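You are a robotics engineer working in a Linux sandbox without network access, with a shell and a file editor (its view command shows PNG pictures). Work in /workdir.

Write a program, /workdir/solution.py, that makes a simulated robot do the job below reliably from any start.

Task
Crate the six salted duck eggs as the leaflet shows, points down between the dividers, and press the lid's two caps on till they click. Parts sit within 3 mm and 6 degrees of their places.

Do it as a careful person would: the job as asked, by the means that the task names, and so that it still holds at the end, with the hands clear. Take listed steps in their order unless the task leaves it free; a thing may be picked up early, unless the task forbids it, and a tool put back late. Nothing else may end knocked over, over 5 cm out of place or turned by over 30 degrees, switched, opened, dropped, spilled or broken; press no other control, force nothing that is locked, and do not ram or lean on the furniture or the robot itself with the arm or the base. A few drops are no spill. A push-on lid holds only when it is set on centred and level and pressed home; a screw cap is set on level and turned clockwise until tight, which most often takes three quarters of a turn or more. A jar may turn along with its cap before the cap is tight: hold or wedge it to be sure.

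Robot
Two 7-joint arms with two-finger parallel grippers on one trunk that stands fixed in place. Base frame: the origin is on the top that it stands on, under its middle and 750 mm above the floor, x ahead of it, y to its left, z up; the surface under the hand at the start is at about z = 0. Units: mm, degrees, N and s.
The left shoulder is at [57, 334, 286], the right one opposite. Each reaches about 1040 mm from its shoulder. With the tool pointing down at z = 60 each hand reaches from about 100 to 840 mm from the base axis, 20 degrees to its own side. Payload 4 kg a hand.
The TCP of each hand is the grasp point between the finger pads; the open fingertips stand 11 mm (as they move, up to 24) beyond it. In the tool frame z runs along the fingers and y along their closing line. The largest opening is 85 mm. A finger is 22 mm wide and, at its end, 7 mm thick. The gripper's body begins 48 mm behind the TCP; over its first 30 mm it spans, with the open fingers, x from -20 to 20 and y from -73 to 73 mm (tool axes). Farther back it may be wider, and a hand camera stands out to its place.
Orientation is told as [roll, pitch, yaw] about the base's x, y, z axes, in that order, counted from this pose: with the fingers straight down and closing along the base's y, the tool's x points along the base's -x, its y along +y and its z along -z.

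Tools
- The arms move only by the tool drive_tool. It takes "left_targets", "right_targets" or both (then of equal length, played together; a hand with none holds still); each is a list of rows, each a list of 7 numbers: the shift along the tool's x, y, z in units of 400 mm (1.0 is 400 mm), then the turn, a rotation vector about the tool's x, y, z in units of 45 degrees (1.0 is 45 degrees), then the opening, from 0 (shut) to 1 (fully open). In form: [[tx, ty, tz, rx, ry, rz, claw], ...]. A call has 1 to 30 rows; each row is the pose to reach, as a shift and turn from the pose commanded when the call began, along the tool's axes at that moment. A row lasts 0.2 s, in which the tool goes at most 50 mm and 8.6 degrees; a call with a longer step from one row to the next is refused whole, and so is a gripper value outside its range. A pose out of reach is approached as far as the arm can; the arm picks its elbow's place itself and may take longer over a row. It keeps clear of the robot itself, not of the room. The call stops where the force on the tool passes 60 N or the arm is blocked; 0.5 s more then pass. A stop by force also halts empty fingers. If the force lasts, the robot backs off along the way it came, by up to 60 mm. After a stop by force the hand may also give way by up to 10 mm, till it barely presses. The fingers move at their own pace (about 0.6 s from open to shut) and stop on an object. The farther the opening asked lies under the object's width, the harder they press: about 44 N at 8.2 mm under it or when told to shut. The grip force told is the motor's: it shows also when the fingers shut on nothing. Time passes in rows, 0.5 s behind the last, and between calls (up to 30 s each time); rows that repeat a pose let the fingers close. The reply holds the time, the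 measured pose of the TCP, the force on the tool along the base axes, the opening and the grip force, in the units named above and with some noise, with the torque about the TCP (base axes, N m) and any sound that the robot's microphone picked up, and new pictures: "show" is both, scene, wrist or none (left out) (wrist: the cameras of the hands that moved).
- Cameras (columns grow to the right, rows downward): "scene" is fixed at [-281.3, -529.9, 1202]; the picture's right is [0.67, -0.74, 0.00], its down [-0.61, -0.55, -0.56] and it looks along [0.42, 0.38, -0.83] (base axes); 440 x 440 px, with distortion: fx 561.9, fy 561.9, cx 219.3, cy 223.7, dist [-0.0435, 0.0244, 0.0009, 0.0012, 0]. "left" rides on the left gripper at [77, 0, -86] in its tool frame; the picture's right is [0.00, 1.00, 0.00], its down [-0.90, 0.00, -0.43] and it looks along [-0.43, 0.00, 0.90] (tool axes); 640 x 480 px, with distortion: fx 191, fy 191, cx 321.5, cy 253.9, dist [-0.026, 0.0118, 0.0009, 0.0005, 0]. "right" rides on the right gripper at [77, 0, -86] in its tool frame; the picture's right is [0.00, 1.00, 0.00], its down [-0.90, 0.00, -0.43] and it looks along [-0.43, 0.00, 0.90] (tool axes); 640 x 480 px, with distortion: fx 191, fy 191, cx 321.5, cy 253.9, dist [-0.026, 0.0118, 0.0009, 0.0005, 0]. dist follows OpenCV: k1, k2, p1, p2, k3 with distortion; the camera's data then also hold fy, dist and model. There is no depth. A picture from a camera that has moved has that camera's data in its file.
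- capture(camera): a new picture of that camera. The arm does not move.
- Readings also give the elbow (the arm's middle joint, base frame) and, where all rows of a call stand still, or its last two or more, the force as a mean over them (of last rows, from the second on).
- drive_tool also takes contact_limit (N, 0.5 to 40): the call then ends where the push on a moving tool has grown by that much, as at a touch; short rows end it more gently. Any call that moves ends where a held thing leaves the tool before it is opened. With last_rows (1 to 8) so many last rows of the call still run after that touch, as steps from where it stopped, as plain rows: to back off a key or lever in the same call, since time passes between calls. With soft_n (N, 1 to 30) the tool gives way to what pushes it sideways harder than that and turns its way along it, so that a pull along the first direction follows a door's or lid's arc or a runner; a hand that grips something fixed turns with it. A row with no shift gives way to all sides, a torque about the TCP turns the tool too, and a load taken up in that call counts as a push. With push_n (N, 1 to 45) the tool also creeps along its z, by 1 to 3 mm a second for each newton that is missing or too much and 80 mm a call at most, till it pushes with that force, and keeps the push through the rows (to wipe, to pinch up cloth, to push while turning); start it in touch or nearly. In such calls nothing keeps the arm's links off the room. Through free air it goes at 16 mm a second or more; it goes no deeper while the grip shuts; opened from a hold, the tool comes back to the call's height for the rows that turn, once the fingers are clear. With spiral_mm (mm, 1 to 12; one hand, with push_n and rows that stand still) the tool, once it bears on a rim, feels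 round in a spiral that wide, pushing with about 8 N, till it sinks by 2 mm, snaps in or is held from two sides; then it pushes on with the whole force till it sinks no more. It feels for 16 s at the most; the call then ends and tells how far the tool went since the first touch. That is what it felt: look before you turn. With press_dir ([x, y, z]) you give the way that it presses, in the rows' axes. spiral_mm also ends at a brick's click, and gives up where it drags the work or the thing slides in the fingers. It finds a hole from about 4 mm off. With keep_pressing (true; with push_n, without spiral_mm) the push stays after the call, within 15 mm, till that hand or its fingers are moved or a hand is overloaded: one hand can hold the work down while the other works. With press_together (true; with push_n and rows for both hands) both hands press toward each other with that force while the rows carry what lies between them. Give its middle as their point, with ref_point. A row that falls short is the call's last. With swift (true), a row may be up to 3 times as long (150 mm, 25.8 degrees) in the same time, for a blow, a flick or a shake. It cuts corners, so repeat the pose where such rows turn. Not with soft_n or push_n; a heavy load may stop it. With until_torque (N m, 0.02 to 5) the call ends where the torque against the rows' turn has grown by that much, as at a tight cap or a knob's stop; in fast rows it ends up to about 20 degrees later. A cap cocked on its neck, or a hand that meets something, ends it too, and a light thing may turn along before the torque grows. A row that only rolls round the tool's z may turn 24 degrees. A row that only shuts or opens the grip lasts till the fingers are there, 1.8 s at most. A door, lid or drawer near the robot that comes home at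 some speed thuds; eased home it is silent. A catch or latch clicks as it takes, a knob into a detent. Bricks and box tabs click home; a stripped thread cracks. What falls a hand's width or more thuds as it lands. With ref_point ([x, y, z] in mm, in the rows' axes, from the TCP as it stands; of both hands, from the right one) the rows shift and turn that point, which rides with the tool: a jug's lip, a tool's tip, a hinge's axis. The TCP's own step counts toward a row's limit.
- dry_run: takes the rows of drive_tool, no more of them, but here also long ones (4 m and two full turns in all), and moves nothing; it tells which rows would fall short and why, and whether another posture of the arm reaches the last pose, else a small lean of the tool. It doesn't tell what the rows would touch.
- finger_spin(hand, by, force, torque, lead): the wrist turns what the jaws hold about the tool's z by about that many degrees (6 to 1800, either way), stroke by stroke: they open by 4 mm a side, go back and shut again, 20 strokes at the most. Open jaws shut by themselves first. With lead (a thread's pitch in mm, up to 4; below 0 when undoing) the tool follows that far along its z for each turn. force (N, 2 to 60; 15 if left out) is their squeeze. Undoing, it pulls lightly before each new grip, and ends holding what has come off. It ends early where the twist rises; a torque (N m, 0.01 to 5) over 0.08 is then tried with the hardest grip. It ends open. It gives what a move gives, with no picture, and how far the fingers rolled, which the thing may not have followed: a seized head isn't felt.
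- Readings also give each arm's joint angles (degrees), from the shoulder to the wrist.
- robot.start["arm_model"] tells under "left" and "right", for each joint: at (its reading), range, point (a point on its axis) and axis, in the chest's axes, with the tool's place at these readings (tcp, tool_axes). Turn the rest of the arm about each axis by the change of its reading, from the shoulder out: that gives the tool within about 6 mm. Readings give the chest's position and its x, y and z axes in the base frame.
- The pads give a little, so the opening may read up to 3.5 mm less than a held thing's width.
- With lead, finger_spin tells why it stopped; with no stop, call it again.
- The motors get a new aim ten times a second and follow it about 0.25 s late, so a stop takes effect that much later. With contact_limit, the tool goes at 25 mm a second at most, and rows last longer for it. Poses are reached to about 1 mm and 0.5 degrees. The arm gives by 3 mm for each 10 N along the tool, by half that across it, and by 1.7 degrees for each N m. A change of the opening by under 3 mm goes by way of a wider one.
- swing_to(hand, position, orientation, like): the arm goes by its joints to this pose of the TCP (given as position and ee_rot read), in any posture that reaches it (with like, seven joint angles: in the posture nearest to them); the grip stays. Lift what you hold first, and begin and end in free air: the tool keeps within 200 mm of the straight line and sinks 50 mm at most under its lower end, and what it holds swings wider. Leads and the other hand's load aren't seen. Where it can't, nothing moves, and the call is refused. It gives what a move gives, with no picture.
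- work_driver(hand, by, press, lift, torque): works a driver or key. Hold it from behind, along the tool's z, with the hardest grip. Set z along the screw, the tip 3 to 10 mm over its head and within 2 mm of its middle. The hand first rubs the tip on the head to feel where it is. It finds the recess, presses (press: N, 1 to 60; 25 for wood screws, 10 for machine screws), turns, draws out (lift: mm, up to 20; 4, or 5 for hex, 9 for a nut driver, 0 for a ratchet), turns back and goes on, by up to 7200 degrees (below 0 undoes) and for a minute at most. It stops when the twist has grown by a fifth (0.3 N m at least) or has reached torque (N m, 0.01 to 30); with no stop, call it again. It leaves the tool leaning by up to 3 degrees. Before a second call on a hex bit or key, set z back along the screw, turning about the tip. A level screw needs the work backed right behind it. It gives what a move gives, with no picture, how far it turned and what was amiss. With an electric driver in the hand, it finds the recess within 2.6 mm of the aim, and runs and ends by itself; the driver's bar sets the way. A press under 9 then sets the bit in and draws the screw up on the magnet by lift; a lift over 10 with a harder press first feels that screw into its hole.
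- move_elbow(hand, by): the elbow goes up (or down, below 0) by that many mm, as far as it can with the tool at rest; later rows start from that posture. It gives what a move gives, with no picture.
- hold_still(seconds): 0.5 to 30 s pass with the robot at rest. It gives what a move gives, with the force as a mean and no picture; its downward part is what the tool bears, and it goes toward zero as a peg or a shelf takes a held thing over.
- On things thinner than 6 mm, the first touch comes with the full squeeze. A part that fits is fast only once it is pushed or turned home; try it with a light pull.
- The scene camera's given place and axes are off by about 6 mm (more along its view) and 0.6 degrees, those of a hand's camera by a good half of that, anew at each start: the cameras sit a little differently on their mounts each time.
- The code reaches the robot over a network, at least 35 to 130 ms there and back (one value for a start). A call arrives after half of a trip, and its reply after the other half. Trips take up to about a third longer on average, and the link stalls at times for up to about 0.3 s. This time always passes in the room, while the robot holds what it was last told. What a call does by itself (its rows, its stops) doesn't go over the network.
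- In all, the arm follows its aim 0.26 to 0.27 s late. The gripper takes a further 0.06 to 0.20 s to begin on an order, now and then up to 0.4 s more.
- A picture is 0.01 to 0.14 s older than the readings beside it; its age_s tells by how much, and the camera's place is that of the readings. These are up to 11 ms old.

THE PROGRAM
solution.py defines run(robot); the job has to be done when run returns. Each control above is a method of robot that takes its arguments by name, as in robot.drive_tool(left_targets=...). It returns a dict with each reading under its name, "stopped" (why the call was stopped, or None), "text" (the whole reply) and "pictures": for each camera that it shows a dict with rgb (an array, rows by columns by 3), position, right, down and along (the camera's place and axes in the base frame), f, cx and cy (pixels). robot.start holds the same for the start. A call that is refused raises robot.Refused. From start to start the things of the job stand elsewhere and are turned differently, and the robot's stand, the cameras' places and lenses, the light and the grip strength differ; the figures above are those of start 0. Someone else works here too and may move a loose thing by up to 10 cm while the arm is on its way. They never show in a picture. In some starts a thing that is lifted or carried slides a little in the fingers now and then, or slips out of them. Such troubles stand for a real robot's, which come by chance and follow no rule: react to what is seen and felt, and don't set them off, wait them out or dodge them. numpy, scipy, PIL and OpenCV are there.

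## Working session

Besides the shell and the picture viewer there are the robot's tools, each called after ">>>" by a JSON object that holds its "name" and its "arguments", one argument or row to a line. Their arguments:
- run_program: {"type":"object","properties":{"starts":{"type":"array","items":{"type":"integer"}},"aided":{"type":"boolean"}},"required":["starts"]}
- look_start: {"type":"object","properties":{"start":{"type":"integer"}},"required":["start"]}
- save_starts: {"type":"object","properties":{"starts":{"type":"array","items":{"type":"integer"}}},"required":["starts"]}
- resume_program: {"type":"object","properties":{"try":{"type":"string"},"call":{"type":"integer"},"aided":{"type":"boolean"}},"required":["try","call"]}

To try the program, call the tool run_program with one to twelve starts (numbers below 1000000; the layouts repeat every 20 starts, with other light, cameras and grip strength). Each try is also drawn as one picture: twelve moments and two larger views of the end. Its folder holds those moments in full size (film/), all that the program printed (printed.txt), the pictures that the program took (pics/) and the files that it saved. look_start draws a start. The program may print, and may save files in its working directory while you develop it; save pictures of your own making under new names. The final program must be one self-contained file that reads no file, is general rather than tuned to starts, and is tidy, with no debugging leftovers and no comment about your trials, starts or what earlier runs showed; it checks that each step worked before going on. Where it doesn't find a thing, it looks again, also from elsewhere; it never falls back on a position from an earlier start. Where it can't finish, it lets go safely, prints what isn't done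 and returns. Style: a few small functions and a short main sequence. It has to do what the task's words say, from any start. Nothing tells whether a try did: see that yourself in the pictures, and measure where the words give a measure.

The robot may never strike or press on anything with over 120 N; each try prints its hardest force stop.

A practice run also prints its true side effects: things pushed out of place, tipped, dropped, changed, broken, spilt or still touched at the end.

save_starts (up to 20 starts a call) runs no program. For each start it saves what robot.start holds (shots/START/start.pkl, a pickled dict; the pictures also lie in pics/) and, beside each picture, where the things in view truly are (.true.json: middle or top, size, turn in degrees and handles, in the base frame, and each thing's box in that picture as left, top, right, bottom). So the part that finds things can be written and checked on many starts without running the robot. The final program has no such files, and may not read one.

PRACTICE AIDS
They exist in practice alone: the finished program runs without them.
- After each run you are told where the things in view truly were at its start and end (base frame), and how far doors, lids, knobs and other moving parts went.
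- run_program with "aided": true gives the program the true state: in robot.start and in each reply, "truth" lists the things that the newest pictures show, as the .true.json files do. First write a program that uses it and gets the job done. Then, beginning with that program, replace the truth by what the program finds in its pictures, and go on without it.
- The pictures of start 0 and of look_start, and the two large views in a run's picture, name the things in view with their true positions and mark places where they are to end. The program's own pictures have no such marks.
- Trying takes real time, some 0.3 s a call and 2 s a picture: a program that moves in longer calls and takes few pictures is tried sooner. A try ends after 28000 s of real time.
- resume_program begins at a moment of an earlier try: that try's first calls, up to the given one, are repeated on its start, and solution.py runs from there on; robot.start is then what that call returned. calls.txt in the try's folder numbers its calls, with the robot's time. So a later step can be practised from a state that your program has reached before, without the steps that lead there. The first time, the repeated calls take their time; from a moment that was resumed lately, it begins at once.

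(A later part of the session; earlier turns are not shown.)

>>> {"name": "run_program", "arguments": {
  "starts": [200,201,202,203,204,205,206,207,208,209,210,211]
}}

```text
start 200: the program ran to its end; ended at 665 s after 352 calls; force stops 0; side effects: none; picture: runs/043_start200/film.png
truly, at the start (base frame, mm): egg crate middle [282.0, 41.0, 51.0], turned -95.0 degrees; salted duck egg middle [225.0, 384.0, 40.0], turned -94.0 degrees; salted duck egg middle [219.0, 284.0, 40.0], turned -94.0 degrees; salted duck egg middle [310.0, 378.0, 40.0], turned -94.0 degrees; salted duck egg middle [304.0, 279.0, 40.0], turned -94.0 degrees; salted duck egg middle [395.0, 373.0, 40.0], turned -94.0 degrees; salted duck egg middle [388.0, 273.0, 40.0], turned -94.0 degrees; long divider middle [255.0, -205.0, 29.0], turned -90.0 degrees; short divider middle [200.0, -179.0, 29.0], turned 0.0 degrees; short divider middle [200.0, -311.0, 29.0], turned 0.0 degrees; slatted lid middle [400.0, -245.0, 43.0], turned -90.0 degrees; post cap middle [250.0, -330.0, 18.0], turned -90.0 degrees; post cap middle [295.0, -355.0, 18.0], turned -90.0 degrees; crate parts board middle [330.0, -245.0, 15.0], turned -90.0 degrees; egg crate leaflet middle [596.0, 59.0, 133.0], turned -90.0 degrees; egg board middle [322.0, 327.0, 15.0], turned -94.0 degrees
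truly, at the end (base frame, mm): egg crate middle [282.0, 42.0, 51.0], turned -95.0 degrees; salted duck egg middle [248.0, -13.0, 43.0], turned -4.0 degrees; salted duck egg middle [306.0, -18.0, 44.0], turned -85.0 degrees; salted duck egg middle [316.0, 98.0, 43.0], turned 84.0 degrees; salted duck egg middle [311.0, 40.0, 43.0], turned -5.0 degrees; salted duck egg middle [257.0, 103.0, 44.0], turned -55.0 degrees; salted duck egg middle [252.0, 44.0, 43.0], turned 144.0 degrees; long divider middle [282.0, 42.0, 30.0], turned -95.0 degrees; short divider middle [280.0, 13.0, 30.0], turned 85.0 degrees; short divider middle [285.0, 71.0, 30.0], turned 85.0 degrees; slatted lid middle [282.0, 42.0, 76.0], turned -95.0 degrees; post cap middle [290.0, 140.0, 98.0], turned -49.0 degrees; post cap middle [274.0, -56.0, 98.0], turned -155.0 degrees; egg board middle [322.0, 328.0, 15.0], turned -94.0 degrees; crate parts board middle [338.0, -246.0, 15.0], turned -90.0 degrees; egg crate leaflet middle [596.0, 59.0, 133.0], turned -90.0 degrees
The crate is packed and both caps have clicked.

start 201: the program ran to its end; ended at 650 s after 371 calls; force stops 0; side effects: none; picture: runs/043_start201/film.png
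truly, at the start (base frame, mm): egg crate middle [296.0, 2.0, 51.0], turned -76.0 degrees; salted duck egg middle [277.0, 339.0, 40.0], turned -93.0 degrees; salted duck egg middle [273.0, 239.0, 40.0], turned -93.0 degrees; salted duck egg middle [362.0, 335.0, 40.0], turned -93.0 degrees; salted duck egg middle [357.0, 235.0, 40.0], turned -93.0 degrees; salted duck egg middle [447.0, 331.0, 40.0], turned -93.0 degrees; salted duck egg middle [442.0, 231.0, 40.0], turned -93.0 degrees; long divider middle [287.0, -266.0, 29.0], turned -90.0 degrees; short divider middle [232.0, -239.0, 29.0], turned 0.0 degrees; short divider middle [231.0, -371.0, 29.0], turned 0.0 degrees; slatted lid middle [431.0, -307.0, 43.0], turned -90.0 degrees; post cap middle [281.0, -391.0, 18.0], turned -90.0 degrees; post cap middle [325.0, -416.0, 18.0], turned -90.0 degrees; crate parts board middle [361.0, -306.0, 15.0], turned -90.0 degrees; egg crate leaflet middle [650.0, 22.0, 133.0], turned -90.0 degrees; egg board middle [375.0, 285.0, 15.0], turned -93.0 degrees
truly, at the end (base frame, mm): egg crate middle [294.0, 2.0, 51.0], turned -76.0 degrees; salted duck egg middle [337.0, -46.0, 44.0], turned -96.0 degrees; salted duck egg middle [279.0, -62.0, 44.0], turned 25.0 degrees; salted duck egg middle [322.0, 10.0, 44.0], turned -126.0 degrees; salted duck egg middle [265.0, -5.0, 43.0], turned 168.0 degrees; salted duck egg middle [308.0, 65.0, 44.0], turned -122.0 degrees; salted duck egg middle [250.0, 51.0, 43.0], turned 163.0 degrees; long divider middle [294.0, 2.0, 30.0], turned -76.0 degrees; short divider middle [301.0, -26.0, 30.0], turned 105.0 degrees; short divider middle [287.0, 30.0, 30.0], turned -76.0 degrees; slatted lid middle [293.0, 2.0, 76.0],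 turned -75.0 degrees; post cap middle [269.0, 97.0, 98.0], turned -151.0 degrees; post cap middle [318.0, -93.0, 98.0], turned -31.0 degrees; crate parts board middle [361.0, -306.0, 15.0], turned -91.0 degrees; egg board middle [374.0, 284.0, 15.0], turned -93.0 degrees; egg crate leaflet middle [650.0, 22.0, 133.0], turned -90.0 degrees
The crate is packed and both caps have clicked.

start 202: the program ran to its end; ended at 645 s after 383 calls; force stops 0; side effects: none; picture: runs/043_start202/film.png
truly, at the start (base frame, mm): egg crate middle [344.0, 5.0, 51.0], turned 62.0 degrees; salted duck egg middle [268.0, 328.0, 40.0], turned -92.0 degrees; salted duck egg middle [264.0, 228.0, 40.0], turned -92.0 degrees; salted duck egg middle [353.0, 325.0, 40.0], turned -92.0 degrees; salted duck egg middle [349.0, 225.0, 40.0], turned -92.0 degrees; salted duck egg middle [438.0, 322.0, 40.0], turned -92.0 degrees; salted duck egg middle [434.0, 222.0, 40.0], turned -92.0 degrees; long divider middle [305.0, -255.0, 29.0], turned -90.0 degrees; short divider middle [250.0, -229.0, 29.0], turned 0.0 degrees; short divider middle [250.0, -361.0, 29.0], turned 0.0 degrees; slatted lid middle [450.0, -295.0, 43.0], turned -90.0 degrees; post cap middle [301.0, -398.0, 18.0], turned 63.0 degrees; post cap middle [345.0, -405.0, 18.0], turned -90.0 degrees; egg board middle [366.0, 274.0, 15.0], turned -92.0 degrees; egg crate leaflet middle [646.0, 9.0, 133.0], turned -90.0 degrees; crate parts board middle [380.0, -295.0, 15.0], turned -90.0 degrees
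truly, at the end (base frame, mm): egg crate middle [343.0, 6.0, 51.0], turned 61.0 degrees; salted duck egg middle [341.0, -59.0, 43.0], turned -148.0 degrees; salted duck egg middle [369.0, -8.0, 44.0], turned -53.0 degrees; salted duck egg middle [398.0, 42.0, 43.0], turned -178.0 degrees; salted duck egg middle [289.0, -31.0, 43.0], turned -122.0 degrees; salted duck egg middle [317.0, 20.0, 44.0], turned -75.0 degrees; salted duck egg middle [345.0, 71.0, 43.0], turned -58.0 degrees; long divider middle [344.0, 6.0, 30.0], turned 61.0 degrees; short divider middle [330.0, -19.0, 30.0], turned 61.0 degrees; short divider middle [358.0, 31.0, 30.0], turned 61.0 degrees; slatted lid middle [343.0, 6.0, 76.0], turned -119.0 degrees; post cap middle [391.0, 92.0, 98.0], turned -12.0 degrees; post cap middle [296.0, -80.0, 98.0], turned -28.0 degrees; crate parts board middle [380.0, -295.0, 15.0], turned -90.0 degrees; egg board middle [368.0, 276.0, 15.0], turned -92.0 degrees; egg crate leaflet middle [646.0, 9.0, 133.0], turned -90.0 degrees
The crate is packed and both caps have clicked.

start 203: the program ran to its end; ended at 720 s after 412 calls; force stops 0; side effects: none; picture: runs/043_start203/film.png
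truly, at the start (base frame, mm): egg crate middle [349.0, 114.0, 51.0], turned -125.0 degrees; salted duck egg middle [275.0, 437.0, 40.0], turned -92.0 degrees; salted duck egg middle [270.0, 338.0, 40.0], turned -92.0 degrees; salted duck egg middle [360.0, 434.0, 40.0], turned -92.0 degrees; salted duck egg middle [355.0, 334.0, 40.0], turned -92.0 degrees; salted duck egg middle [444.0, 430.0, 40.0], turned -92.0 degrees; salted duck egg middle [440.0, 330.0, 40.0], turned -92.0 degrees; long divider middle [288.0, -173.0, 29.0], turned -96.0 degrees; short divider middle [236.0, -142.0, 29.0], turned -6.0 degrees; short divider middle [223.0, -273.0, 29.0], turned -6.0 degrees; slatted lid middle [430.0, -216.0, 43.0], turned -91.0 degrees; post cap middle [270.0, -297.0, 18.0], turned -96.0 degrees; post cap middle [313.0, -327.0, 18.0], turned -96.0 degrees; egg board middle [372.0, 383.0, 15.0], turned -92.0 degrees; crate parts board middle [358.0, -221.0, 15.0], turned -96.0 degrees; egg crate leaflet middle [646.0, 109.0, 133.0], turned -90.0 degrees
truly, at the end (base frame, mm): egg crate middle [348.0, 113.0, 51.0], turned -125.0 degrees; salted duck egg middle [406.0, 143.0, 44.0], turned -88.0 degrees; salted duck egg middle [339.0, 48.0, 44.0], turned 36.0 degrees; salted duck egg middle [291.0, 82.0, 43.0], turned 174.0 degrees; salted duck egg middle [372.0, 96.0, 43.0], turned 176.0 degrees; salted duck egg middle [324.0, 130.0, 43.0], turned -95.0 degrees; salted duck egg middle [357.0, 177.0, 44.0], turned -83.0 degrees; long divider middle [348.0, 113.0, 30.0], turned -125.0 degrees; short divider middle [331.0, 89.0, 30.0], turned -125.0 degrees; short divider middle [365.0, 137.0, 30.0], turned 55.0 degrees; slatted lid middle [348.0, 113.0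, 76.0], turned -125.0 degrees; post cap middle [405.0, 193.0, 98.0], turned -41.0 degrees; post cap middle [292.0, 33.0, 98.0], turned -176.0 degrees; egg board middle [371.0, 387.0, 15.0], turned -92.0 degrees; crate parts board middle [359.0, -221.0, 15.0], turned -96.0 degrees; egg crate leaflet middle [646.0, 109.0, 133.0], turned -90.0 degrees
The crate is packed and both caps have clicked.

start 204: the program ran to its end; ended at 652 s after 381 calls; force stops 0; side effects: none; picture: runs/043_start204/film.png
truly, at the start (base frame, mm): egg crate middle [330.0, 1.0, 51.0], turned -100.0 degrees; salted duck egg middle [261.0, 359.0, 40.0], turned -93.0 degrees; salted duck egg middle [256.0, 260.0, 40.0], turned -93.0 degrees; salted duck egg middle [346.0, 355.0, 40.0], turned -93.0 degrees; salted duck egg middle [341.0, 255.0, 40.0], turned -93.0 degrees; salted duck egg middle [431.0, 350.0, 40.0], turned -93.0 degrees; salted duck egg middle [426.0, 251.0, 40.0], turned -93.0 degrees; long divider middle [281.0, -265.0, 29.0], turned -96.0 degrees; short divider middle [229.0, -233.0, 29.0], turned -6.0 degrees; short divider middle [214.0, -365.0, 29.0], turned -6.0 degrees; slatted lid middle [421.0, -321.0, 43.0], turned -96.0 degrees; post cap middle [262.0, -389.0, 18.0], turned -96.0 degrees; post cap middle [304.0, -419.0, 18.0], turned -96.0 degrees; crate parts board middle [351.0, -313.0, 15.0], turned -96.0 degrees; egg crate leaflet middle [646.0, 9.0, 133.0], turned -90.0 degrees; egg board middle [359.0, 304.0, 15.0], turned -93.0 degrees
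truly, at the end (base frame, mm): egg crate middle [330.0, 4.0, 51.0], turned -100.0 degrees; salted duck egg middle [348.0, -58.0, 43.0], turned -130.0 degrees; salted duck egg middle [359.0, -1.0, 43.0], turned -40.0 degrees; salted duck egg middle [290.0, -48.0, 44.0], turned -151.0 degrees; salted duck egg middle [369.0, 56.0, 43.0], turned -130.0 degrees; salted duck egg middle [301.0, 9.0, 43.0], turned -70.0 degrees; salted duck egg middle [311.0, 66.0, 43.0], turned -42.0 degrees; short divider middle [325.0, -24.0, 30.0], turned 80.0 degrees; short divider middle [335.0, 32.0, 30.0], turned -100.0 degrees; slatted lid middle [330.0, 4.0, 76.0], turned -100.0 degrees; post cap middle [347.0, 100.0, 98.0], turned -166.0 degrees; post cap middle [312.0, -93.0, 98.0], turned -151.0 degrees; egg board middle [359.0, 301.0, 15.0], turned -93.0 degrees; crate parts board middle [351.0, -313.0, 15.0], turned -96.0 degrees; egg crate leaflet middle [646.0, 9.0, 133.0], turned -90.0 degrees
The crate is packed and both caps have clicked.

start 205: the program ran to its end; ended at 644 s after 353 calls; force stops 0; side effects: none; picture: runs/043_start205/film.png
truly, at the start (base frame, mm): egg crate middle [291.0, 125.0, 51.0], turned -73.0 degrees; salted duck egg middle [230.0, 465.0, 40.0], turned -90.0 degrees; salted duck egg middle [230.0, 365.0, 40.0], turned -90.0 degrees; salted duck egg middle [315.0, 465.0, 40.0], turned -90.0 degrees; salted duck egg middle [315.0, 365.0, 40.0], turned -90.0 degrees; salted duck egg middle [400.0, 465.0, 40.0], turned -90.0 degrees; salted duck egg middle [400.0, 365.0, 40.0], turned -90.0 degrees; long divider middle [243.0, -123.0, 29.0], turned -89.0 degrees; short divider middle [188.0, -97.0, 29.0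], turned 1.0 degrees; short divider middle [190.0, -229.0, 29.0], turned 1.0 degrees; slatted lid middle [389.0, -160.0, 43.0], turned -89.0 degrees; post cap middle [240.0, -248.0, 18.0], turned -89.0 degrees; post cap middle [299.0, -278.0, 18.0], turned -156.0 degrees; crate parts board middle [319.0, -161.0, 15.0], turned -89.0 degrees; egg board middle [330.0, 415.0, 15.0], turned -90.0 degrees; egg crate leaflet middle [595.0, 159.0, 133.0], turned -90.0 degrees
truly, at the end (base frame, mm): egg crate middle [289.0, 123.0, 51.0], turned -73.0 degrees; salted duck egg middle [278.0, 59.0, 44.0], turned 62.0 degrees; salted duck egg middle [334.0, 77.0, 44.0], turned -87.0 degrees; salted duck egg middle [261.0, 115.0, 44.0], turned 120.0 degrees; salted duck egg middle [317.0, 132.0, 43.0], turned 108.0 degrees; salted duck egg middle [244.0, 170.0, 43.0], turned -41.0 degrees; salted duck egg middle [300.0, 187.0, 44.0], turned -117.0 degrees; long divider middle [289.0, 124.0, 30.0], turned -73.0 degrees; short divider middle [298.0, 96.0, 30.0], turned 107.0 degrees; short divider middle [281.0, 151.0, 30.0], turned 107.0 degrees; slatted lid middle [289.0, 123.0, 76.0], turned -73.0 degrees; post cap middle [260.0, 217.0, 98.0], turned -177.0 degrees; post cap middle [318.0, 30.0, 98.0], turned 116.0 degrees; egg board middle [331.0, 416.0, 15.0], turned -90.0 degrees; crate parts board middle [319.0, -161.0, 15.0], turned -89.0 degrees; egg crate leaflet middle [595.0, 159.0, 133.0], turned -90.0 degrees
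The crate is packed and both caps have clicked.

start 206: the program ran to its end; ended at 657 s after 370 calls; force stops 0; side effects: none; picture: runs/043_start206/film.png
truly, at the start (base frame, mm): egg crate middle [294.0, 33.0, 51.0], turned -98.0 degrees; salted duck egg middle [219.0, 358.0, 40.0], turned -92.0 degrees; salted duck egg middle [216.0, 258.0, 40.0], turned -92.0 degrees; salted duck egg middle [304.0, 355.0, 40.0], turned -92.0 degrees; salted duck egg middle [301.0, 255.0, 40.0], turned -92.0 degrees; salted duck egg middle [389.0, 352.0, 40.0], turned -92.0 degrees; salted duck egg middle [386.0, 252.0, 40.0], turned -92.0 degrees; long divider middle [221.0, -272.0, 29.0], turned -87.0 degrees; short divider middle [165.0, -249.0, 29.0], turned 3.0 degrees; short divider middle [171.0, -381.0, 29.0], turned 3.0 degrees; slatted lid middle [368.0, -305.0, 43.0], turned -87.0 degrees; post cap middle [222.0, -397.0, 18.0], turned -87.0 degrees; post cap middle [268.0, -420.0, 18.0], turned -87.0 degrees; egg crate leaflet middle [596.0, 9.0, 133.0], turned -90.0 degrees; egg board middle [318.0, 304.0, 15.0], turned -92.0 degrees; folded yellow t-shirt middle [192.0, -730.0, 31.0], turned -89.0 degrees
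truly, at the end (base frame, mm): egg crate middle [293.0, 34.0, 51.0], turned -97.0 degrees; salted duck egg middle [315.0, -27.0, 43.0], turned -97.0 degrees; salted duck egg middle [256.0, -20.0, 43.0], turned 24.0 degrees; salted duck egg middle [322.0, 30.0, 43.0], turned 83.0 degrees; salted duck egg middle [330.0, 88.0, 44.0], turned 4.0 degrees; salted duck egg middle [263.0, 38.0, 44.0], turned 124.0 degrees; salted duck egg middle [271.0, 95.0, 43.0], turned -38.0 degrees; long divider middle [293.0, 34.0, 30.0], turned -97.0 degrees; short divider middle [290.0, 5.0, 30.0], turned 83.0 degrees; short divider middle [297.0, 63.0, 30.0], turned -98.0 degrees; slatted lid middle [294.0, 34.0, 76.0], turned -97.0 degrees; post cap middle [305.0, 131.0, 98.0], turned 142.0 degrees; post cap middle [280.0, -63.0, 98.0], turned 130.0 degrees; egg board middle [317.0, 305.0, 15.0], turned -92.0 degrees; crate parts board middle [298.0, -308.0, 15.0], turned -87.0 degrees; egg crate leaflet middle [596.0, 9.0, 133.0], turned -90.0 degrees
The crate is packed and both caps have clicked.

start 207: the program ran to its end; ended at 725 s after 413 calls; force stops 0; side effects: none; picture: runs/043_start207/film.png
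truly, at the start (base frame, mm): egg crate middle [291.0, 10.0, 51.0], turned -73.0 degrees; salted duck egg middle [268.0, 314.0, 40.0], turned -87.0 degrees; salted duck egg middle [272.0, 214.0, 40.0], turned -87.0 degrees; salted duck egg middle [353.0, 317.0, 40.0], turned -87.0 degrees; salted duck egg middle [357.0, 217.0, 40.0], turned -87.0 degrees; salted duck egg middle [438.0, 321.0, 40.0], turned -87.0 degrees; salted duck egg middle [442.0, 221.0, 40.0], turned -87.0 degrees; long divider middle [305.0, -255.0, 29.0], turned -90.0 degrees; short divider middle [250.0, -229.0, 29.0], turned 0.0 degrees; short divider middle [250.0, -361.0, 29.0], turned 0.0 degrees; slatted lid middle [450.0, -295.0, 43.0], turned -90.0 degrees; post cap middle [300.0, -380.0, 18.0], turned -90.0 degrees; post cap middle [345.0, -405.0, 18.0], turned -90.0 degrees; crate parts board middle [380.0, -295.0, 15.0], turned -90.0 degrees; egg crate leaflet middle [650.0, 22.0, 133.0], turned -90.0 degrees; egg board middle [370.0, 268.0, 15.0], turned -88.0 degrees
truly, at the end (base frame, mm): egg crate middle [288.0, 5.0, 51.0], turned -74.0 degrees; salted duck egg middle [332.0, -43.0, 43.0], turned -103.0 degrees; salted duck egg middle [275.0, -59.0, 44.0], turned 27.0 degrees; salted duck egg middle [316.0, 13.0, 44.0], turned -110.0 degrees; salted duck egg middle [260.0, -4.0, 43.0], turned 168.0 degrees; salted duck egg middle [300.0, 69.0, 44.0], turned -116.0 degrees; salted duck egg middle [244.0, 52.0, 43.0], turned 164.0 degrees; long divider middle [288.0, 5.0, 30.0], turned 106.0 degrees; short divider middle [296.0, -23.0, 30.0], turned 106.0 degrees; short divider middle [280.0, 33.0, 30.0], turned 106.0 degrees; slatted lid middle [287.0, 5.0, 76.0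], turned -74.0 degrees; post cap middle [261.0, 99.0, 98.0], turned -135.0 degrees; post cap middle [314.0, -90.0, 98.0], turned -29.0 degrees; crate parts board middle [381.0, -295.0, 15.0], turned -90.0 degrees; egg board middle [371.0, 269.0, 15.0], turned -87.0 degrees; egg crate leaflet middle [650.0, 22.0, 133.0], turned -90.0 degrees
The crate is packed and both caps have clicked.

start 208: the program ran to its end; ended at 735 s after 407 calls; force stops 0; side effects: none; picture: runs/043_start208/film.png
truly, at the start (base frame, mm): egg crate middle [340.0, 22.0, 51.0], turned -76.0 degrees; salted duck egg middle [272.0, 335.0, 40.0], turned -93.0 degrees; salted duck egg middle [268.0, 235.0, 40.0], turned -93.0 degrees; salted duck egg middle [357.0, 331.0, 40.0], turned -93.0 degrees; salted duck egg middle [352.0, 231.0, 40.0], turned -93.0 degrees; salted duck egg middle [442.0, 327.0, 40.0], turned -93.0 degrees; salted duck egg middle [437.0, 227.0, 40.0], turned -93.0 degrees; long divider middle [274.0, -244.0, 29.0], turned -95.0 degrees; short divider middle [222.0, -213.0, 29.0], turned -5.0 degrees; short divider middle [210.0, -345.0, 29.0], turned -5.0 degrees; slatted lid middle [415.0, -296.0, 43.0], turned -95.0 degrees; post cap middle [259.0, -368.0, 18.0], turned -95.0 degrees; post cap middle [300.0, -415.0, 18.0], turned 17.0 degrees; egg crate leaflet middle [637.0, 13.0, 133.0], turned -90.0 degrees; egg board middle [370.0, 280.0, 15.0], turned -93.0 degrees; crate parts board middle [346.0, -290.0, 15.0], turned -95.0 degrees
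truly, at the end (base frame, mm): egg crate middle [338.0, 23.0, 51.0], turned -75.0 degrees; salted duck egg middle [381.0, -25.0, 43.0], turned -105.0 degrees; salted duck egg middle [324.0, -40.0, 43.0], turned 162.0 degrees; salted duck egg middle [367.0, 31.0, 43.0], turned -137.0 degrees; salted duck egg middle [310.0, 16.0, 43.0], turned 165.0 degrees; salted duck egg middle [295.0, 72.0, 44.0], turned 146.0 degrees; salted duck egg middle [352.0, 87.0, 43.0], turned -105.0 degrees; long divider middle [338.0, 24.0, 30.0], turned -75.0 degrees; short divider middle [346.0, -5.0, 30.0], turned 105.0 degrees; short divider middle [331.0, 52.0, 30.0], turned -75.0 degrees; slatted lid middle [338.0, 23.0, 76.0], turned -75.0 degrees; post cap middle [314.0, 118.0, 98.0], turned -66.0 degrees; post cap middle [363.0, -72.0, 98.0], turned -149.0 degrees; egg board middle [370.0, 281.0, 15.0], turned -93.0 degrees; crate parts board middle [346.0, -290.0, 15.0], turned -95.0 degrees; egg crate leaflet middle [637.0, 13.0, 133.0], turned -90.0 degrees
The crate is packed and both caps have clicked.

start 209: the program ran to its end; ended at 676 s after 375 calls; force stops 0; side effects: none; picture: runs/043_start209/film.png
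truly, at the start (base frame, mm): egg crate middle [281.0, -11.0, 51.0], turned -67.0 degrees; salted duck egg middle [267.0, 359.0, 40.0], turned -90.0 degrees; salted duck egg middle [266.0, 259.0, 40.0], turned -90.0 degrees; salted duck egg middle [352.0, 359.0, 40.0], turned -90.0 degrees; salted duck egg middle [351.0, 259.0, 40.0], turned -90.0 degrees; salted duck egg middle [437.0, 358.0, 40.0], turned -90.0 degrees; salted duck egg middle [436.0, 258.0, 40.0], turned -90.0 degrees; long divider middle [277.0, -262.0, 29.0], turned -91.0 degrees; short divider middle [223.0, -235.0, 29.0], turned -1.0 degrees; short divider middle [220.0, -366.0, 29.0], turned -1.0 degrees; slatted lid middle [421.0, -305.0, 43.0], turned -91.0 degrees; post cap middle [269.0, -387.0, 18.0], turned -91.0 degrees; post cap middle [308.0, -427.0, 18.0], turned -88.0 degrees; crate parts board middle [351.0, -303.0, 15.0], turned -91.0 degrees; egg crate leaflet middle [633.0, 31.0, 133.0], turned -89.0 degrees; egg board middle [367.0, 309.0, 15.0], turned -90.0 degrees
truly, at the end (base frame, mm): egg crate middle [280.0, -12.0, 51.0], turned -66.0 degrees; salted duck egg middle [331.0, -53.0, 44.0], turned -80.0 degrees; salted duck egg middle [277.0, -76.0, 44.0], turned 179.0 degrees; salted duck egg middle [308.0, 0.0, 44.0], turned -105.0 degrees; salted duck egg middle [253.0, -24.0, 43.0], turned 172.0 degrees; salted duck egg middle [283.0, 53.0, 43.0], turned -127.0 degrees; salted duck egg middle [230.0, 29.0, 43.0], turned 174.0 degrees; long divider middle [281.0, -12.0, 30.0], turned -66.0 degrees; short divider middle [292.0, -38.0, 30.0], turned 114.0 degrees; short divider middle [269.0, 15.0, 30.0], turned -66.0 degrees; slatted lid middle [280.0, -12.0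, 76.0], turned -66.0 degrees; post cap middle [240.0, 78.0, 98.0], turned -126.0 degrees; post cap middle [321.0, -101.0, 98.0], turned 87.0 degrees; crate parts board middle [351.0, -303.0, 15.0], turned -91.0 degrees; egg board middle [366.0, 309.0, 15.0], turned -90.0 degrees; egg crate leaflet middle [633.0, 31.0, 133.0], turned -89.0 degrees
The crate is packed and both caps have clicked.

start 210: the program ran to its end; ended at 1038 s after 512 calls; force stops 0; side effects: none; picture: runs/043_start210/film.png
truly, at the start (base frame, mm): egg crate middle [269.0, 26.0, 51.0], turned 9.0 degrees; salted duck egg middle [225.0, 358.0, 40.0], turned -92.0 degrees; salted duck egg middle [221.0, 258.0, 40.0], turned -92.0 degrees; salted duck egg middle [310.0, 355.0, 40.0], turned -92.0 degrees; salted duck egg middle [306.0, 255.0, 40.0], turned -92.0 degrees; salted duck egg middle [395.0, 352.0, 40.0], turned -92.0 degrees; salted duck egg middle [391.0, 252.0, 40.0], turned -92.0 degrees; long divider middle [230.0, -265.0, 29.0], turned -98.0 degrees; short divider middle [161.0, -362.0, 29.0], turned -8.0 degrees; slatted lid middle [368.0, -324.0, 43.0], turned -98.0 degrees; post cap middle [208.0, -388.0, 18.0], turned -98.0 degrees; post cap middle [249.0, -419.0, 18.0], turned -98.0 degrees; egg crate leaflet middle [596.0, 3.0, 133.0], turned -91.0 degrees; crate parts board middle [299.0, -314.0, 15.0], turned -98.0 degrees; egg board middle [323.0, 304.0, 15.0], turned -92.0 degrees
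truly, at the end (base frame, mm): egg crate middle [269.0, 25.0, 51.0], turned 10.0 degrees; salted duck egg middle [331.0, 6.0, 43.0], turned -81.0 degrees; salted duck egg middle [274.0, -4.0, 43.0], turned -110.0 degrees; salted duck egg middle [217.0, -14.0, 44.0], turned 46.0 degrees; salted duck egg middle [207.0, 44.0, 43.0], turned 38.0 degrees; salted duck egg middle [264.0, 54.0, 44.0], turned -128.0 degrees; salted duck egg middle [321.0, 64.0, 44.0], turned -115.0 degrees; long divider middle [269.0, 25.0, 30.0], turned 10.0 degrees; short divider middle [240.0, 21.0, 30.0], turned -170.0 degrees; short divider middle [297.0, 30.0, 30.0], turned 10.0 degrees; slatted lid middle [269.0, 26.0, 76.0], turned -170.0 degrees; post cap middle [365.0, 42.0, 98.0], turned -148.0 degrees; post cap middle [172.0, 8.0, 98.0], turned -133.0 degrees; egg board middle [324.0, 304.0, 15.0], turned -92.0 degrees; crate parts board middle [299.0, -314.0, 15.0], turned -98.0 degrees; egg crate leaflet middle [596.0, 3.0, 133.0], turned -91.0 degrees
The crate is packed and both caps have clicked.

start 211: the program ran to its end; ended at 703 s after 380 calls; force stops 0; side effects: none; picture: runs/043_start211/film.png
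truly, at the start (base frame, mm): egg crate middle [236.0, 51.0, 51.0], turned -90.0 degrees; salted duck egg middle [220.0, 378.0, 40.0], turned -88.0 degrees; salted duck egg middle [223.0, 278.0, 40.0], turned -88.0 degrees; salted duck egg middle [305.0, 381.0, 40.0], turned -88.0 degrees; salted duck egg middle [308.0, 281.0, 40.0], turned -88.0 degrees; salted duck egg middle [389.0, 384.0, 40.0], turned -88.0 degrees; salted duck egg middle [393.0, 284.0, 40.0], turned -88.0 degrees; long divider middle [239.0, -196.0, 29.0], turned -88.0 degrees; short divider middle [183.0, -172.0, 29.0], turned 2.0 degrees; short divider middle [188.0, -304.0, 29.0], turned 2.0 degrees; slatted lid middle [386.0, -230.0, 43.0], turned -88.0 degrees; post cap middle [239.0, -321.0, 18.0], turned -88.0 degrees; post cap middle [293.0, -315.0, 18.0], turned 129.0 degrees; egg crate leaflet middle [598.0, 71.0, 133.0], turned -90.0 degrees; crate parts board middle [316.0, -233.0, 15.0], turned -88.0 degrees; egg board middle [321.0, 332.0, 15.0], turned -88.0 degrees
truly, at the end (base frame, mm): egg crate middle [233.0, 52.0, 51.0], turned -90.0 degrees; salted duck egg middle [263.0, -6.0, 44.0], turned -102.0 degrees; salted duck egg middle [204.0, -6.0, 44.0], turned 48.0 degrees; salted duck egg middle [263.0, 52.0, 44.0], turned -17.0 degrees; salted duck egg middle [204.0, 52.0, 43.0], turned -92.0 degrees; salted duck egg middle [263.0, 110.0, 43.0], turned -153.0 degrees; salted duck egg middle [204.0, 110.0, 44.0], turned 155.0 degrees; long divider middle [234.0, 52.0, 30.0], turned -90.0 degrees; short divider middle [234.0, 23.0, 30.0], turned 90.0 degrees; short divider middle [234.0, 81.0, 30.0], turned 90.0 degrees; slatted lid middle [234.0, 53.0, 76.0],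 turned -90.0 degrees; post cap middle [234.0, 150.0, 98.0], turned -58.0 degrees; post cap middle [233.0, -46.0, 98.0], turned 53.0 degrees; egg board middle [321.0, 332.0, 15.0], turned -88.0 degrees; crate parts board middle [316.0, -233.0, 15.0], turned -88.0 degrees; egg crate leaflet middle [598.0, 71.0, 133.0], turned -90.0 degrees
The crate is packed and both caps have clicked.
```

```bash
cd /workdir; dev/P 43 | cut -c1-500; for d in runs/043_*; do echo ${d#*_start} $(grep -E 'RESULT egg|=====' $d/log.txt | awk '/=====/{if(t)printf "%s ", t; t=""} /RESULT/{t=t (t?">":"") $NF}') '|' $(grep -c 'heard.*\(snap\|click\)' $d/log.txt) '|' $(grep -o 'heard: [a-z, ]*' $d/log.txt | sort | uniq -c | tr '\n' ' '); done
```

```text
200: 
201: 
202: 
203: 
204: 
205: 
206: 
207: 
208: 
209: @290 lid not in fingers
210: @148 SLIP; @148 left hand stopped
211: 
200 1.9 6.7>1.4 1.1 1.9 2.0 1.8 | 2 | 2 heard: snap stopped in row
201 4.4>1.0 0.8 2.4 2.2 0.6 15.1>3.4 | 2 | 2 heard: snap stopped in row
202 7.0>1.2 14.4>2.9 1.3 12.1>2.4 1.0 1.1 | 2 | 2 heard: snap stopped in row
203 16.7>3.7>0.9 11.5>0.9 2.0 9.7>0.7 11.1>3.2 1.8 | 2 | 2 heard: snap stopped in row
204 1.9 12.0>1.6 5.4>1.7 7.7>1.3 0.2 0.8 | 2 | 2 heard: snap stopped in row
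205 2.0 1.6 2.6 8.9>0.2 1.4 2.3 | 2 | 2 heard: snap stopped in row
206 1.3 9.8>1.8 3.9>0.7 0.5 1.5 1.8 | 2 | 2 heard: snap stopped in row
207 22.1>5.4>0.3 10.9>2.5 1.1 10.5>2.8 3.4 7.8>0.5 | 2 | 2 heard: snap stopped in row
208 14.2>3.6>0.6 7.8>0.2 9.3>1.2 1.5 1.3 7.8>0.7 | 2 | 2 heard: snap stopped in row
209 2.8 7.0>0.3 1.5 2.5 3.3 0.4 | 2 | 2 heard: snap stopped in row
210 1.9 12.1>3.2 10.9>1.3 1.2 0.9 8.6>1.6 | 2 | 2 heard: snap stopped in row
211 10.0>1.3 7.6>1.0 2.6 10.5>2.3 2.2 2.2 | 2 | 2 heard: snap stopped in row
```

View /workdir/runs/043_start210/film.png

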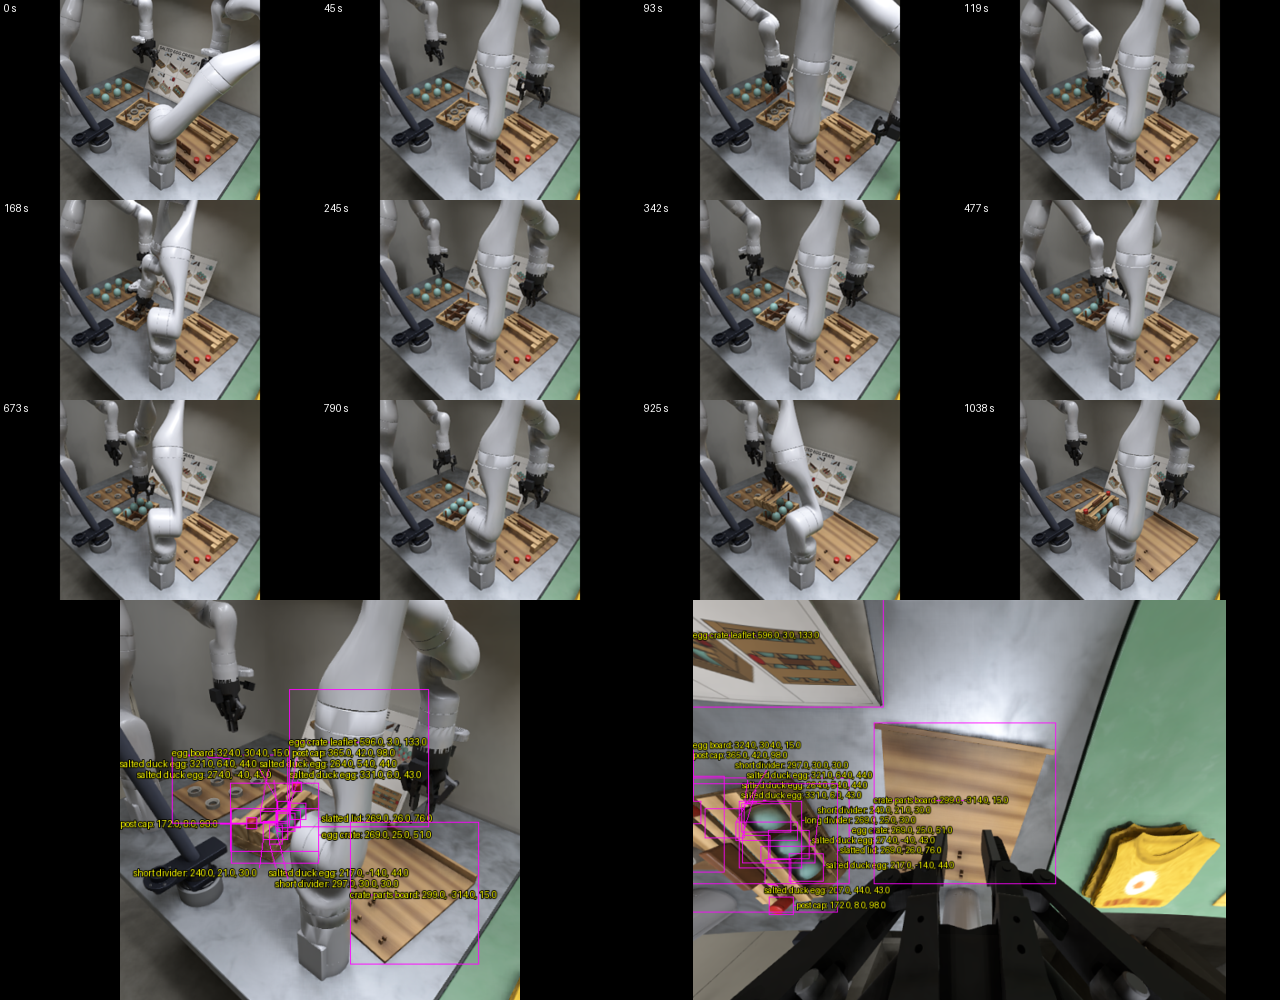

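```bash
cd /workdir && X='fit 3|220 130' W=190 dev/L 043_start209 281 308 | cut -c1-190; grep -A22 '===== lid' runs/043_start200/log.txt | sed -E 's/ j \[[^]]*\]//' | grep -v capture | cut -c1-170
```

```text
281 drive r 499.8  [301.1, -289.6, 231.8] [0.2, -11.7, -179.9] F [-0.3, 0.2, 0.2] g 10.7 0.0
    fit 1 [220 129  73] [ 421.6 -304.8    8.     0.     0.   -91.2] d [-0.2 -0.9  0.   0.   0.  -1.2] score 0.74
    fit 1 [220 129  73] [ 395.7 -306.5    8.     0.     0.   -91.2] d [1.4 3.3 0.  0.  0.  1.3] score 0.27
    fit 1 [220 129  73] [ 396.3 -273.     8.     0.     0.   -91.3] d [-4.6  1.1  0.   0.   0.   1.2] score 0.23
    fit 1 [220 129  73] [ 395.2 -327.4    8.     0.     0.   -91.2] d [2.3 2.8 0.  0.  0.  1.3] score 0.22
283 drive r 503.9  [422.2, -304.5, 158.3] [0.2, -0.2, -91.2] F [0.4, -0.6, -0.7] g 33.7 0.2
284 drive r 506.0 cl6 [421.3, -305.3, 129.1] [0.2, -0.2, -91.3] F [0.5, 0.3, 0.6] g 33.7 0.0
    fit 1 [220 129  73] [ 421.5 -305.     8.     0.     0.   -91.3] d [ 0.1 -0.1  0.   0.   0.  -0.1] score 0.71
286 drive r 509.3 cl4 [421.8, -305.6, 79.0] [0.0, 0.0, -91.3] F [-0.8, 0.3, 0.7] g 26.8 0.1
    fit 1 [220 129  73] [ 421.8 -305.1    8.     0.     0.   -91.3] d [0.1 0.3 0.  0.  0.  0. ] score 0.72
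288 drive r 510.8  [421.9, -305.6, 78.9] [0.0, 0.0, -91.2] F [0.3, 0.8, -0.8] g 14.3 29.8
289 drive r 512.5  [421.5, -305.5, 119.6] [0.0, 0.0, -91.3] F [-0.3, -0.5, 0.8] g 5.3 0.1
290 drive r 513.9  [421.2, -305.3, 118.6] [0.0, 0.0, -91.3] F [-0.3, 0.1, 0.8] g 34.4 0.1
    PRINT Trying again: the lid is not in the fingers
291 drive r 517.5  [299.7, -289.4, 230.5] [0.2, -12.2, 179.7] F [-0.8, -0.3, -0.2] g 34.4 0.1
    fit 1 [220 129  73] [ 421.1 -305.     7.9    0.     0.   -91.1] d [ 2.5 -1.4  8.9  0.   0.  -1.1] score 0.74
    fit 1 [220 129  73] [ 390.2 -306.1    2.3    0.     0.   -95.1] d [ 1.1  0.3  3.3  0.   0.  -0.1] score 0.18
    fit 1 [220 129  73] [ 395.  -275.4   14.1    0.     0.   -91.2] d [ 2.9  0.2 15.1  0.   0.   3.8] score 0.32
    fit 1 [220 129  73] [ 420.8 -326.7    6.7    0.     0.   -91.1] d [-3.2 -1.9  7.7  0.   0.   1.4] score 0.37
    fit 1 [220 129  73] [ 421.1 -305.     8.     0.     0.   -91.1] d [-0.  -1.4 -0.   0.   0.  -1.1] score 0.74
    fit 1 [220 129  73] [ 394.5 -304.4   13.5    0.     0.   -91.1] d [-1.   4.4  5.5  0.   0.   3.9] score 0.35
    fit 1 [220 129  73] [ 394.8 -277.1   15.2    0.     0.   -91.2] d [-2.9 -0.3  7.2  0.   0.   1.3] score 0.32
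    fit 1 [220 129  73] [ 421.6 -275.5    8.     0.     0.   -91.1] d [-2.  -0.9  0.   0.   0.  -1.1] score 0.35
    fit 1 [220 129  73] [ 394.4 -299.1   14.9    0.     0.   -91.2] d [-3.3 -0.7 -2.1  0.   0.   1.3] score 0.35
    fit 1 [220 129  73] [ 421.1 -305.     8.     0.     0.   -91.1] d [-0.  -1.4 -9.   0.   0.  -1.1] score 0.74
    fit 1 [220 129  73] [ 394.7 -284.    15.2    0.     0.   -91.2] d [ 1.5 -0.2 -1.8  0.   0.   1.3] score 0.33
    fit 1 [220 129  73] [ 393.9 -328.2   14.3    0.     0.   -91.1] d [ 0.7 -1.1 -2.7  0.   0.  -1.1] score 0.31
293 drive r 522.6  [423.7, -330.1, 148.9] [-0.1, -0.1, 94.0] F [-0.6, 0.1, 0.0] g 85.2 0.1
295 drive r 526.0  [446.1, -302.4, 150.8] [0.0, -0.1, -175.8] F [0.1, 0.1, -0.4] g 85.2 0.0
297 drive r 529.3  [418.9, -280.2, 150.4] [0.2, -0.1, -85.9] F [-0.1, -0.4, 0.7] g 85.2 0.1
299 drive r 548.2  [421.7, -304.9, 160.1] [0.0, 0.3, -91.3] F [0.4, -0.2, 0.0] g 33.5 0.1
300 drive r 550.1 cl6 [421.1, -305.0, 129.4] [-0.1, 0.2, -91.2] F [0.2, -0.2, -0.3] g 33.5 0.1
    fit 1 [220 129  73] [ 421.  -305.2    8.     0.     0.   -91.3] d [-0.  -0.5  0.   0.   0.  -0.1] score 0.70
302 drive r 553.3 cl4 [422.1, -304.6, 78.8] [-0.1, 0.2, -91.2] F [0.2, 0.0, -0.3] g 26.6 0.0
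    fit 1 [220 129  73] [ 421.6 -305.2    8.     0.     0.   -91.2] d [0.  0.6 0.  0.  0.  0. ] score 0.70
304 drive r 554.8  [422.0, -304.6, 78.6] [-0.1, 0.2, -91.2] F [0.1, 0.0, 0.2] g 13.7 30.1
305 drive r 556.4  [421.7, -304.5, 119.8] [0.0, 0.2, -91.2] F [0.3, 0.5, -0.8] g 13.7 29.7
306 drive r 560.5  [279.3, -11.9, 187.7] [-0.3, -0.2, -65.8] F [-0.4, 0.0, -2.4] g 13.7 29.8
307 drive r 561.3 cl6 [280.0, -11.4, 184.2] [-0.2, -0.2, -65.8] F [0.9, 0.3, -1.5] g 13.7 30.3
308 drive l 565.0  [387.2, 154.4, 254.1] [17.0, 6.3, 115.6] F [0.0, -0.2, 0.1] g 9.6 0.0
    ===== lid
269 drive r 508.9  [379.2, -330.8, 201.0] [-0.1, 0.1, 179.7] F [-0.2, 0.4, 0.6] g 10.0 0.1
270 drive l 512.8  [381.4, 329.2, 199.4] [-0.1, -0.2, 179.8] F [-0.7, 0.0, 0.1] g 50.5 0.1
271 swing l 515.6  [380.4, 329.5, 199.7] [-0.1, -0.2, 179.8] F [-0.1, 0.8, 0.2] g 50.5 0.1
272 drive r 517.9  [300.9, -292.0, 229.6] [0.0, -12.0, -179.8] F [0.3, 0.6, 0.2] g 10.0 0.1
273 swing r 519.8  [300.9, -289.8, 229.7] [0.0, -11.9, -179.8] F [-0.1, -0.2, -0.7] g 10.0 0.0
    fit 1 [220 129  73] [ 408.  -245.7    8.     0.     0.   -90.1] d [ 0.7  0.5  0.   0.   0.  -0.1] score 0.73
    fit 1 [220 129  73] [ 382.2 -247.1    8.     0.     0.   -90. ] d [-0.5  2.2  0.   0.   0.   2.5] score 0.32
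    fit 1 [220 129  73] [ 433.6 -247.1    8.     0.     0.   -90.1] d [ 2.1  1.1  0.   0.   0.  -0.1] score 0.36
    fit 1 [220 129  73] [ 408.  -224.2    8.     0.     0.   -90.1] d [ 4.2  0.5  0.   0.   0.  -0.1] score 0.41
275 drive r 524.2  [408.1, -246.3, 159.8] [0.0, 0.0, -89.9] F [-0.1, 0.0, -0.4] g 34.3 0.0
276 drive r 526.2 {'contact_limit': 6} [407.7, -246.5, 129.0] [0.0, 0.0, -90.1] F [-0.6, 0.2, -0.2] g 34.3 0.0
    fit 1 [220 129  73] [ 408.4 -245.9    8.     0.     0.   -90.2] d [ 0.2  0.4  0.   0.   0.  -0.1] score 0.71
278 drive r 529.5 {'contact_limit': 4} [408.3, -246.1, 79.2] [0.0, 0.0, -90.1] F [-0.1, 0.4, 0.2] g 26.7 0.1
    fit 1 [220 129  73] [ 408.  -246.     8.     0.     0.   -90.1] d [ 0.1 -0.3  0.   0.   0.   0. ] score 0.71
280 drive r 531.2  [408.1, -246.4, 79.3] [0.0, 0.0, -90.6] F [0.2, -0.1, 1.4] g 14.1 16.1
281 drive r 532.9  [408.0, -246.5, 118.9] [0.1, 0.0, -90.6] F [-0.4, -0.2, -1.5] g 14.1 16.5
282 drive r 535.6  [280.8, 43.6, 190.2] [0.0, 0.0, -94.8] F [0.0, 0.6, -1.5] g 14.1 17.2
283 drive r 536.5 {'contact_limit': 6} [281.6, 42.3, 185.0] [0.0, 0.2, -94.7] F [-0.2, -0.4, -1.2] g 14.1 16.6
284 drive l 540.5  [426.7, 141.4, 256.8] [16.8, 6.3, 86.2] F [-0.5, -0.4, 0.6] g 10.5 0.0
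```

```bash
cd /workdir && sed -n '/===== long/,/===== egg/p' runs/043_start200/log.txt | grep -E "fit 1 \[1[16]|'contact_limit': 4|g [2-6]\.. " | grep -v 'score 0.[0-3]' | sed -E 's/ j \[[^]]*\]//' | cut -c1-130 | grep -v "limit': [68]\|limit': 1" | head -34
```

```text
    fit 1 [169   4  35] [ 255.7 -205.4   29.     0.     0.    90.1] d [-0.4  4.3 -0.   0.   0.   0.1] score 0.53
    fit 1 [169   4  35] [ 255.1 -204.7   29.     0.     0.    89.8] d [ 0.8  0.5  0.   0.   0.  -0.3] score 0.50
31 drive l 86.9 {'contact_limit': 4} [255.6, -204.5, 52.5] [0.0, -0.1, 90.0] F [-0.5, 0.7, -0.3] g 16.8 0.0
    fit 1 [169   4  35] [ 254.5 -204.4   29.     0.     0.    89.9] d [0.2 0.7 0.  0.  0.  0.1] score 0.51
33 drive l 88.6  [255.5, -204.4, 52.7] [0.0, -0.1, 90.0] F [0.5, 0.3, 0.9] g 3.9 17.9
34 drive l 90.5  [255.5, -204.9, 94.2] [0.0, -0.1, 90.0] F [0.4, 0.4, 0.0] g 3.9 18.6
35 drive l 93.5  [281.5, 40.4, 174.9] [-0.2, 2.3, 85.6] F [-0.1, -0.5, -0.1] g 3.9 17.6
41 drive l 104.6  [281.5, 40.9, 97.0] [-0.2, 2.3, 85.1] F [0.2, -0.5, -0.4] g 3.9 18.4
43 drive l 109.9  [281.4, 41.0, 57.3] [0.1, -0.2, 85.2] F [0.3, 0.5, -0.6] g 3.9 17.9
    fit 1 [111   4  35] [ 201.  -310.6   29.     0.     0.    90.8] d [-0.6  4.  -0.   0.   0.   0.8] score 0.58
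    fit 1 [111   4  35] [ 201.  -179.4   29.     0.     0.    90.3] d [ 0.7  3.9 -0.   0.   0.  -1.2] score 0.57
    fit 1 [111   4  35] [ 204.4 -307.9   29.     0.     0.    90.4] d [ 2.7 -3.4  0.   0.   0.  -0.4] score 0.59
57 drive r 138.7 {'contact_limit': 4} [204.7, -275.4, 53.9] [0.2, 35.0, 90.8] F [0.2, 0.2, 0.1] g 17.4 0.1
    fit 1 [111   4  35] [ 203.3 -308.    29.     0.     0.    90.1] d [-0.1  1.  -0.   0.   0.  -0.3] score 0.60
59 drive r 140.1  [204.6, -275.4, 54.1] [0.2, 35.0, 90.5] F [-0.6, -0.6, 0.8] g 3.7 18.8
60 drive r 141.8  [204.5, -275.2, 93.8] [0.2, 34.9, 90.5] F [-0.6, -0.2, -0.4] g 3.7 18.7
62 drive r 147.6  [250.0, 73.5, 177.0] [-0.1, 38.5, 175.4] F [0.1, -0.2, 0.2] g 3.7 18.7
68 drive r 157.0  [247.2, 74.4, 96.5] [-0.1, 39.3, 175.4] F [-0.8, 0.1, -0.1] g 3.7 18.7
70 drive r 162.3  [247.9, 73.3, 58.8] [-0.1, 35.7, 175.5] F [0.1, -0.1, 0.1] g 3.7 18.7
    fit 1 [111   4  35] [ 205.2 -180.2   29.     0.     0.    90.3] d [-0.2  4.8 -0.   0.   0.   0.3] score 0.59
    fit 1 [111   4  35] [ 208.3 -180.4   29.     0.     0.    90. ] d [-0.3 -3.1  0.   0.   0.  -0.3] score 0.52
85 drive l 190.0 {'contact_limit': 4} [208.4, -163.2, 53.6] [0.1, -0.1, 90.0] F [-0.1, -0.2, 0.4] g 16.6 0.0
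    fit 1 [111   4  35] [ 207.8 -180.5   29.     0.     0.    90.3] d [-0.   0.5  0.   0.   0.   0.3] score 0.51
87 drive l 191.6  [208.3, -163.2, 53.9] [0.1, 0.0, 90.0] F [-0.6, 0.5, 0.6] g 4.2 18.3
88 drive l 193.3  [208.3, -162.1, 93.2] [0.1, 0.0, 90.0] F [-0.2, 0.5, -0.5] g 4.2 17.8
90 drive l 198.3  [260.0, 14.4, 175.2] [-0.2, 3.8, 175.3] F [0.0, -0.4, -0.1] g 4.2 18.7
96 drive l 208.3  [261.1, 14.0, 96.7] [0.2, 4.2, 175.3] F [-0.3, -1.0, -0.1] g 4.2 18.1
98 drive l 213.7  [262.7, 14.4, 58.5] [-0.1, 0.4, 175.4] F [-0.2, -0.4, 0.1] g 4.2 18.8
```

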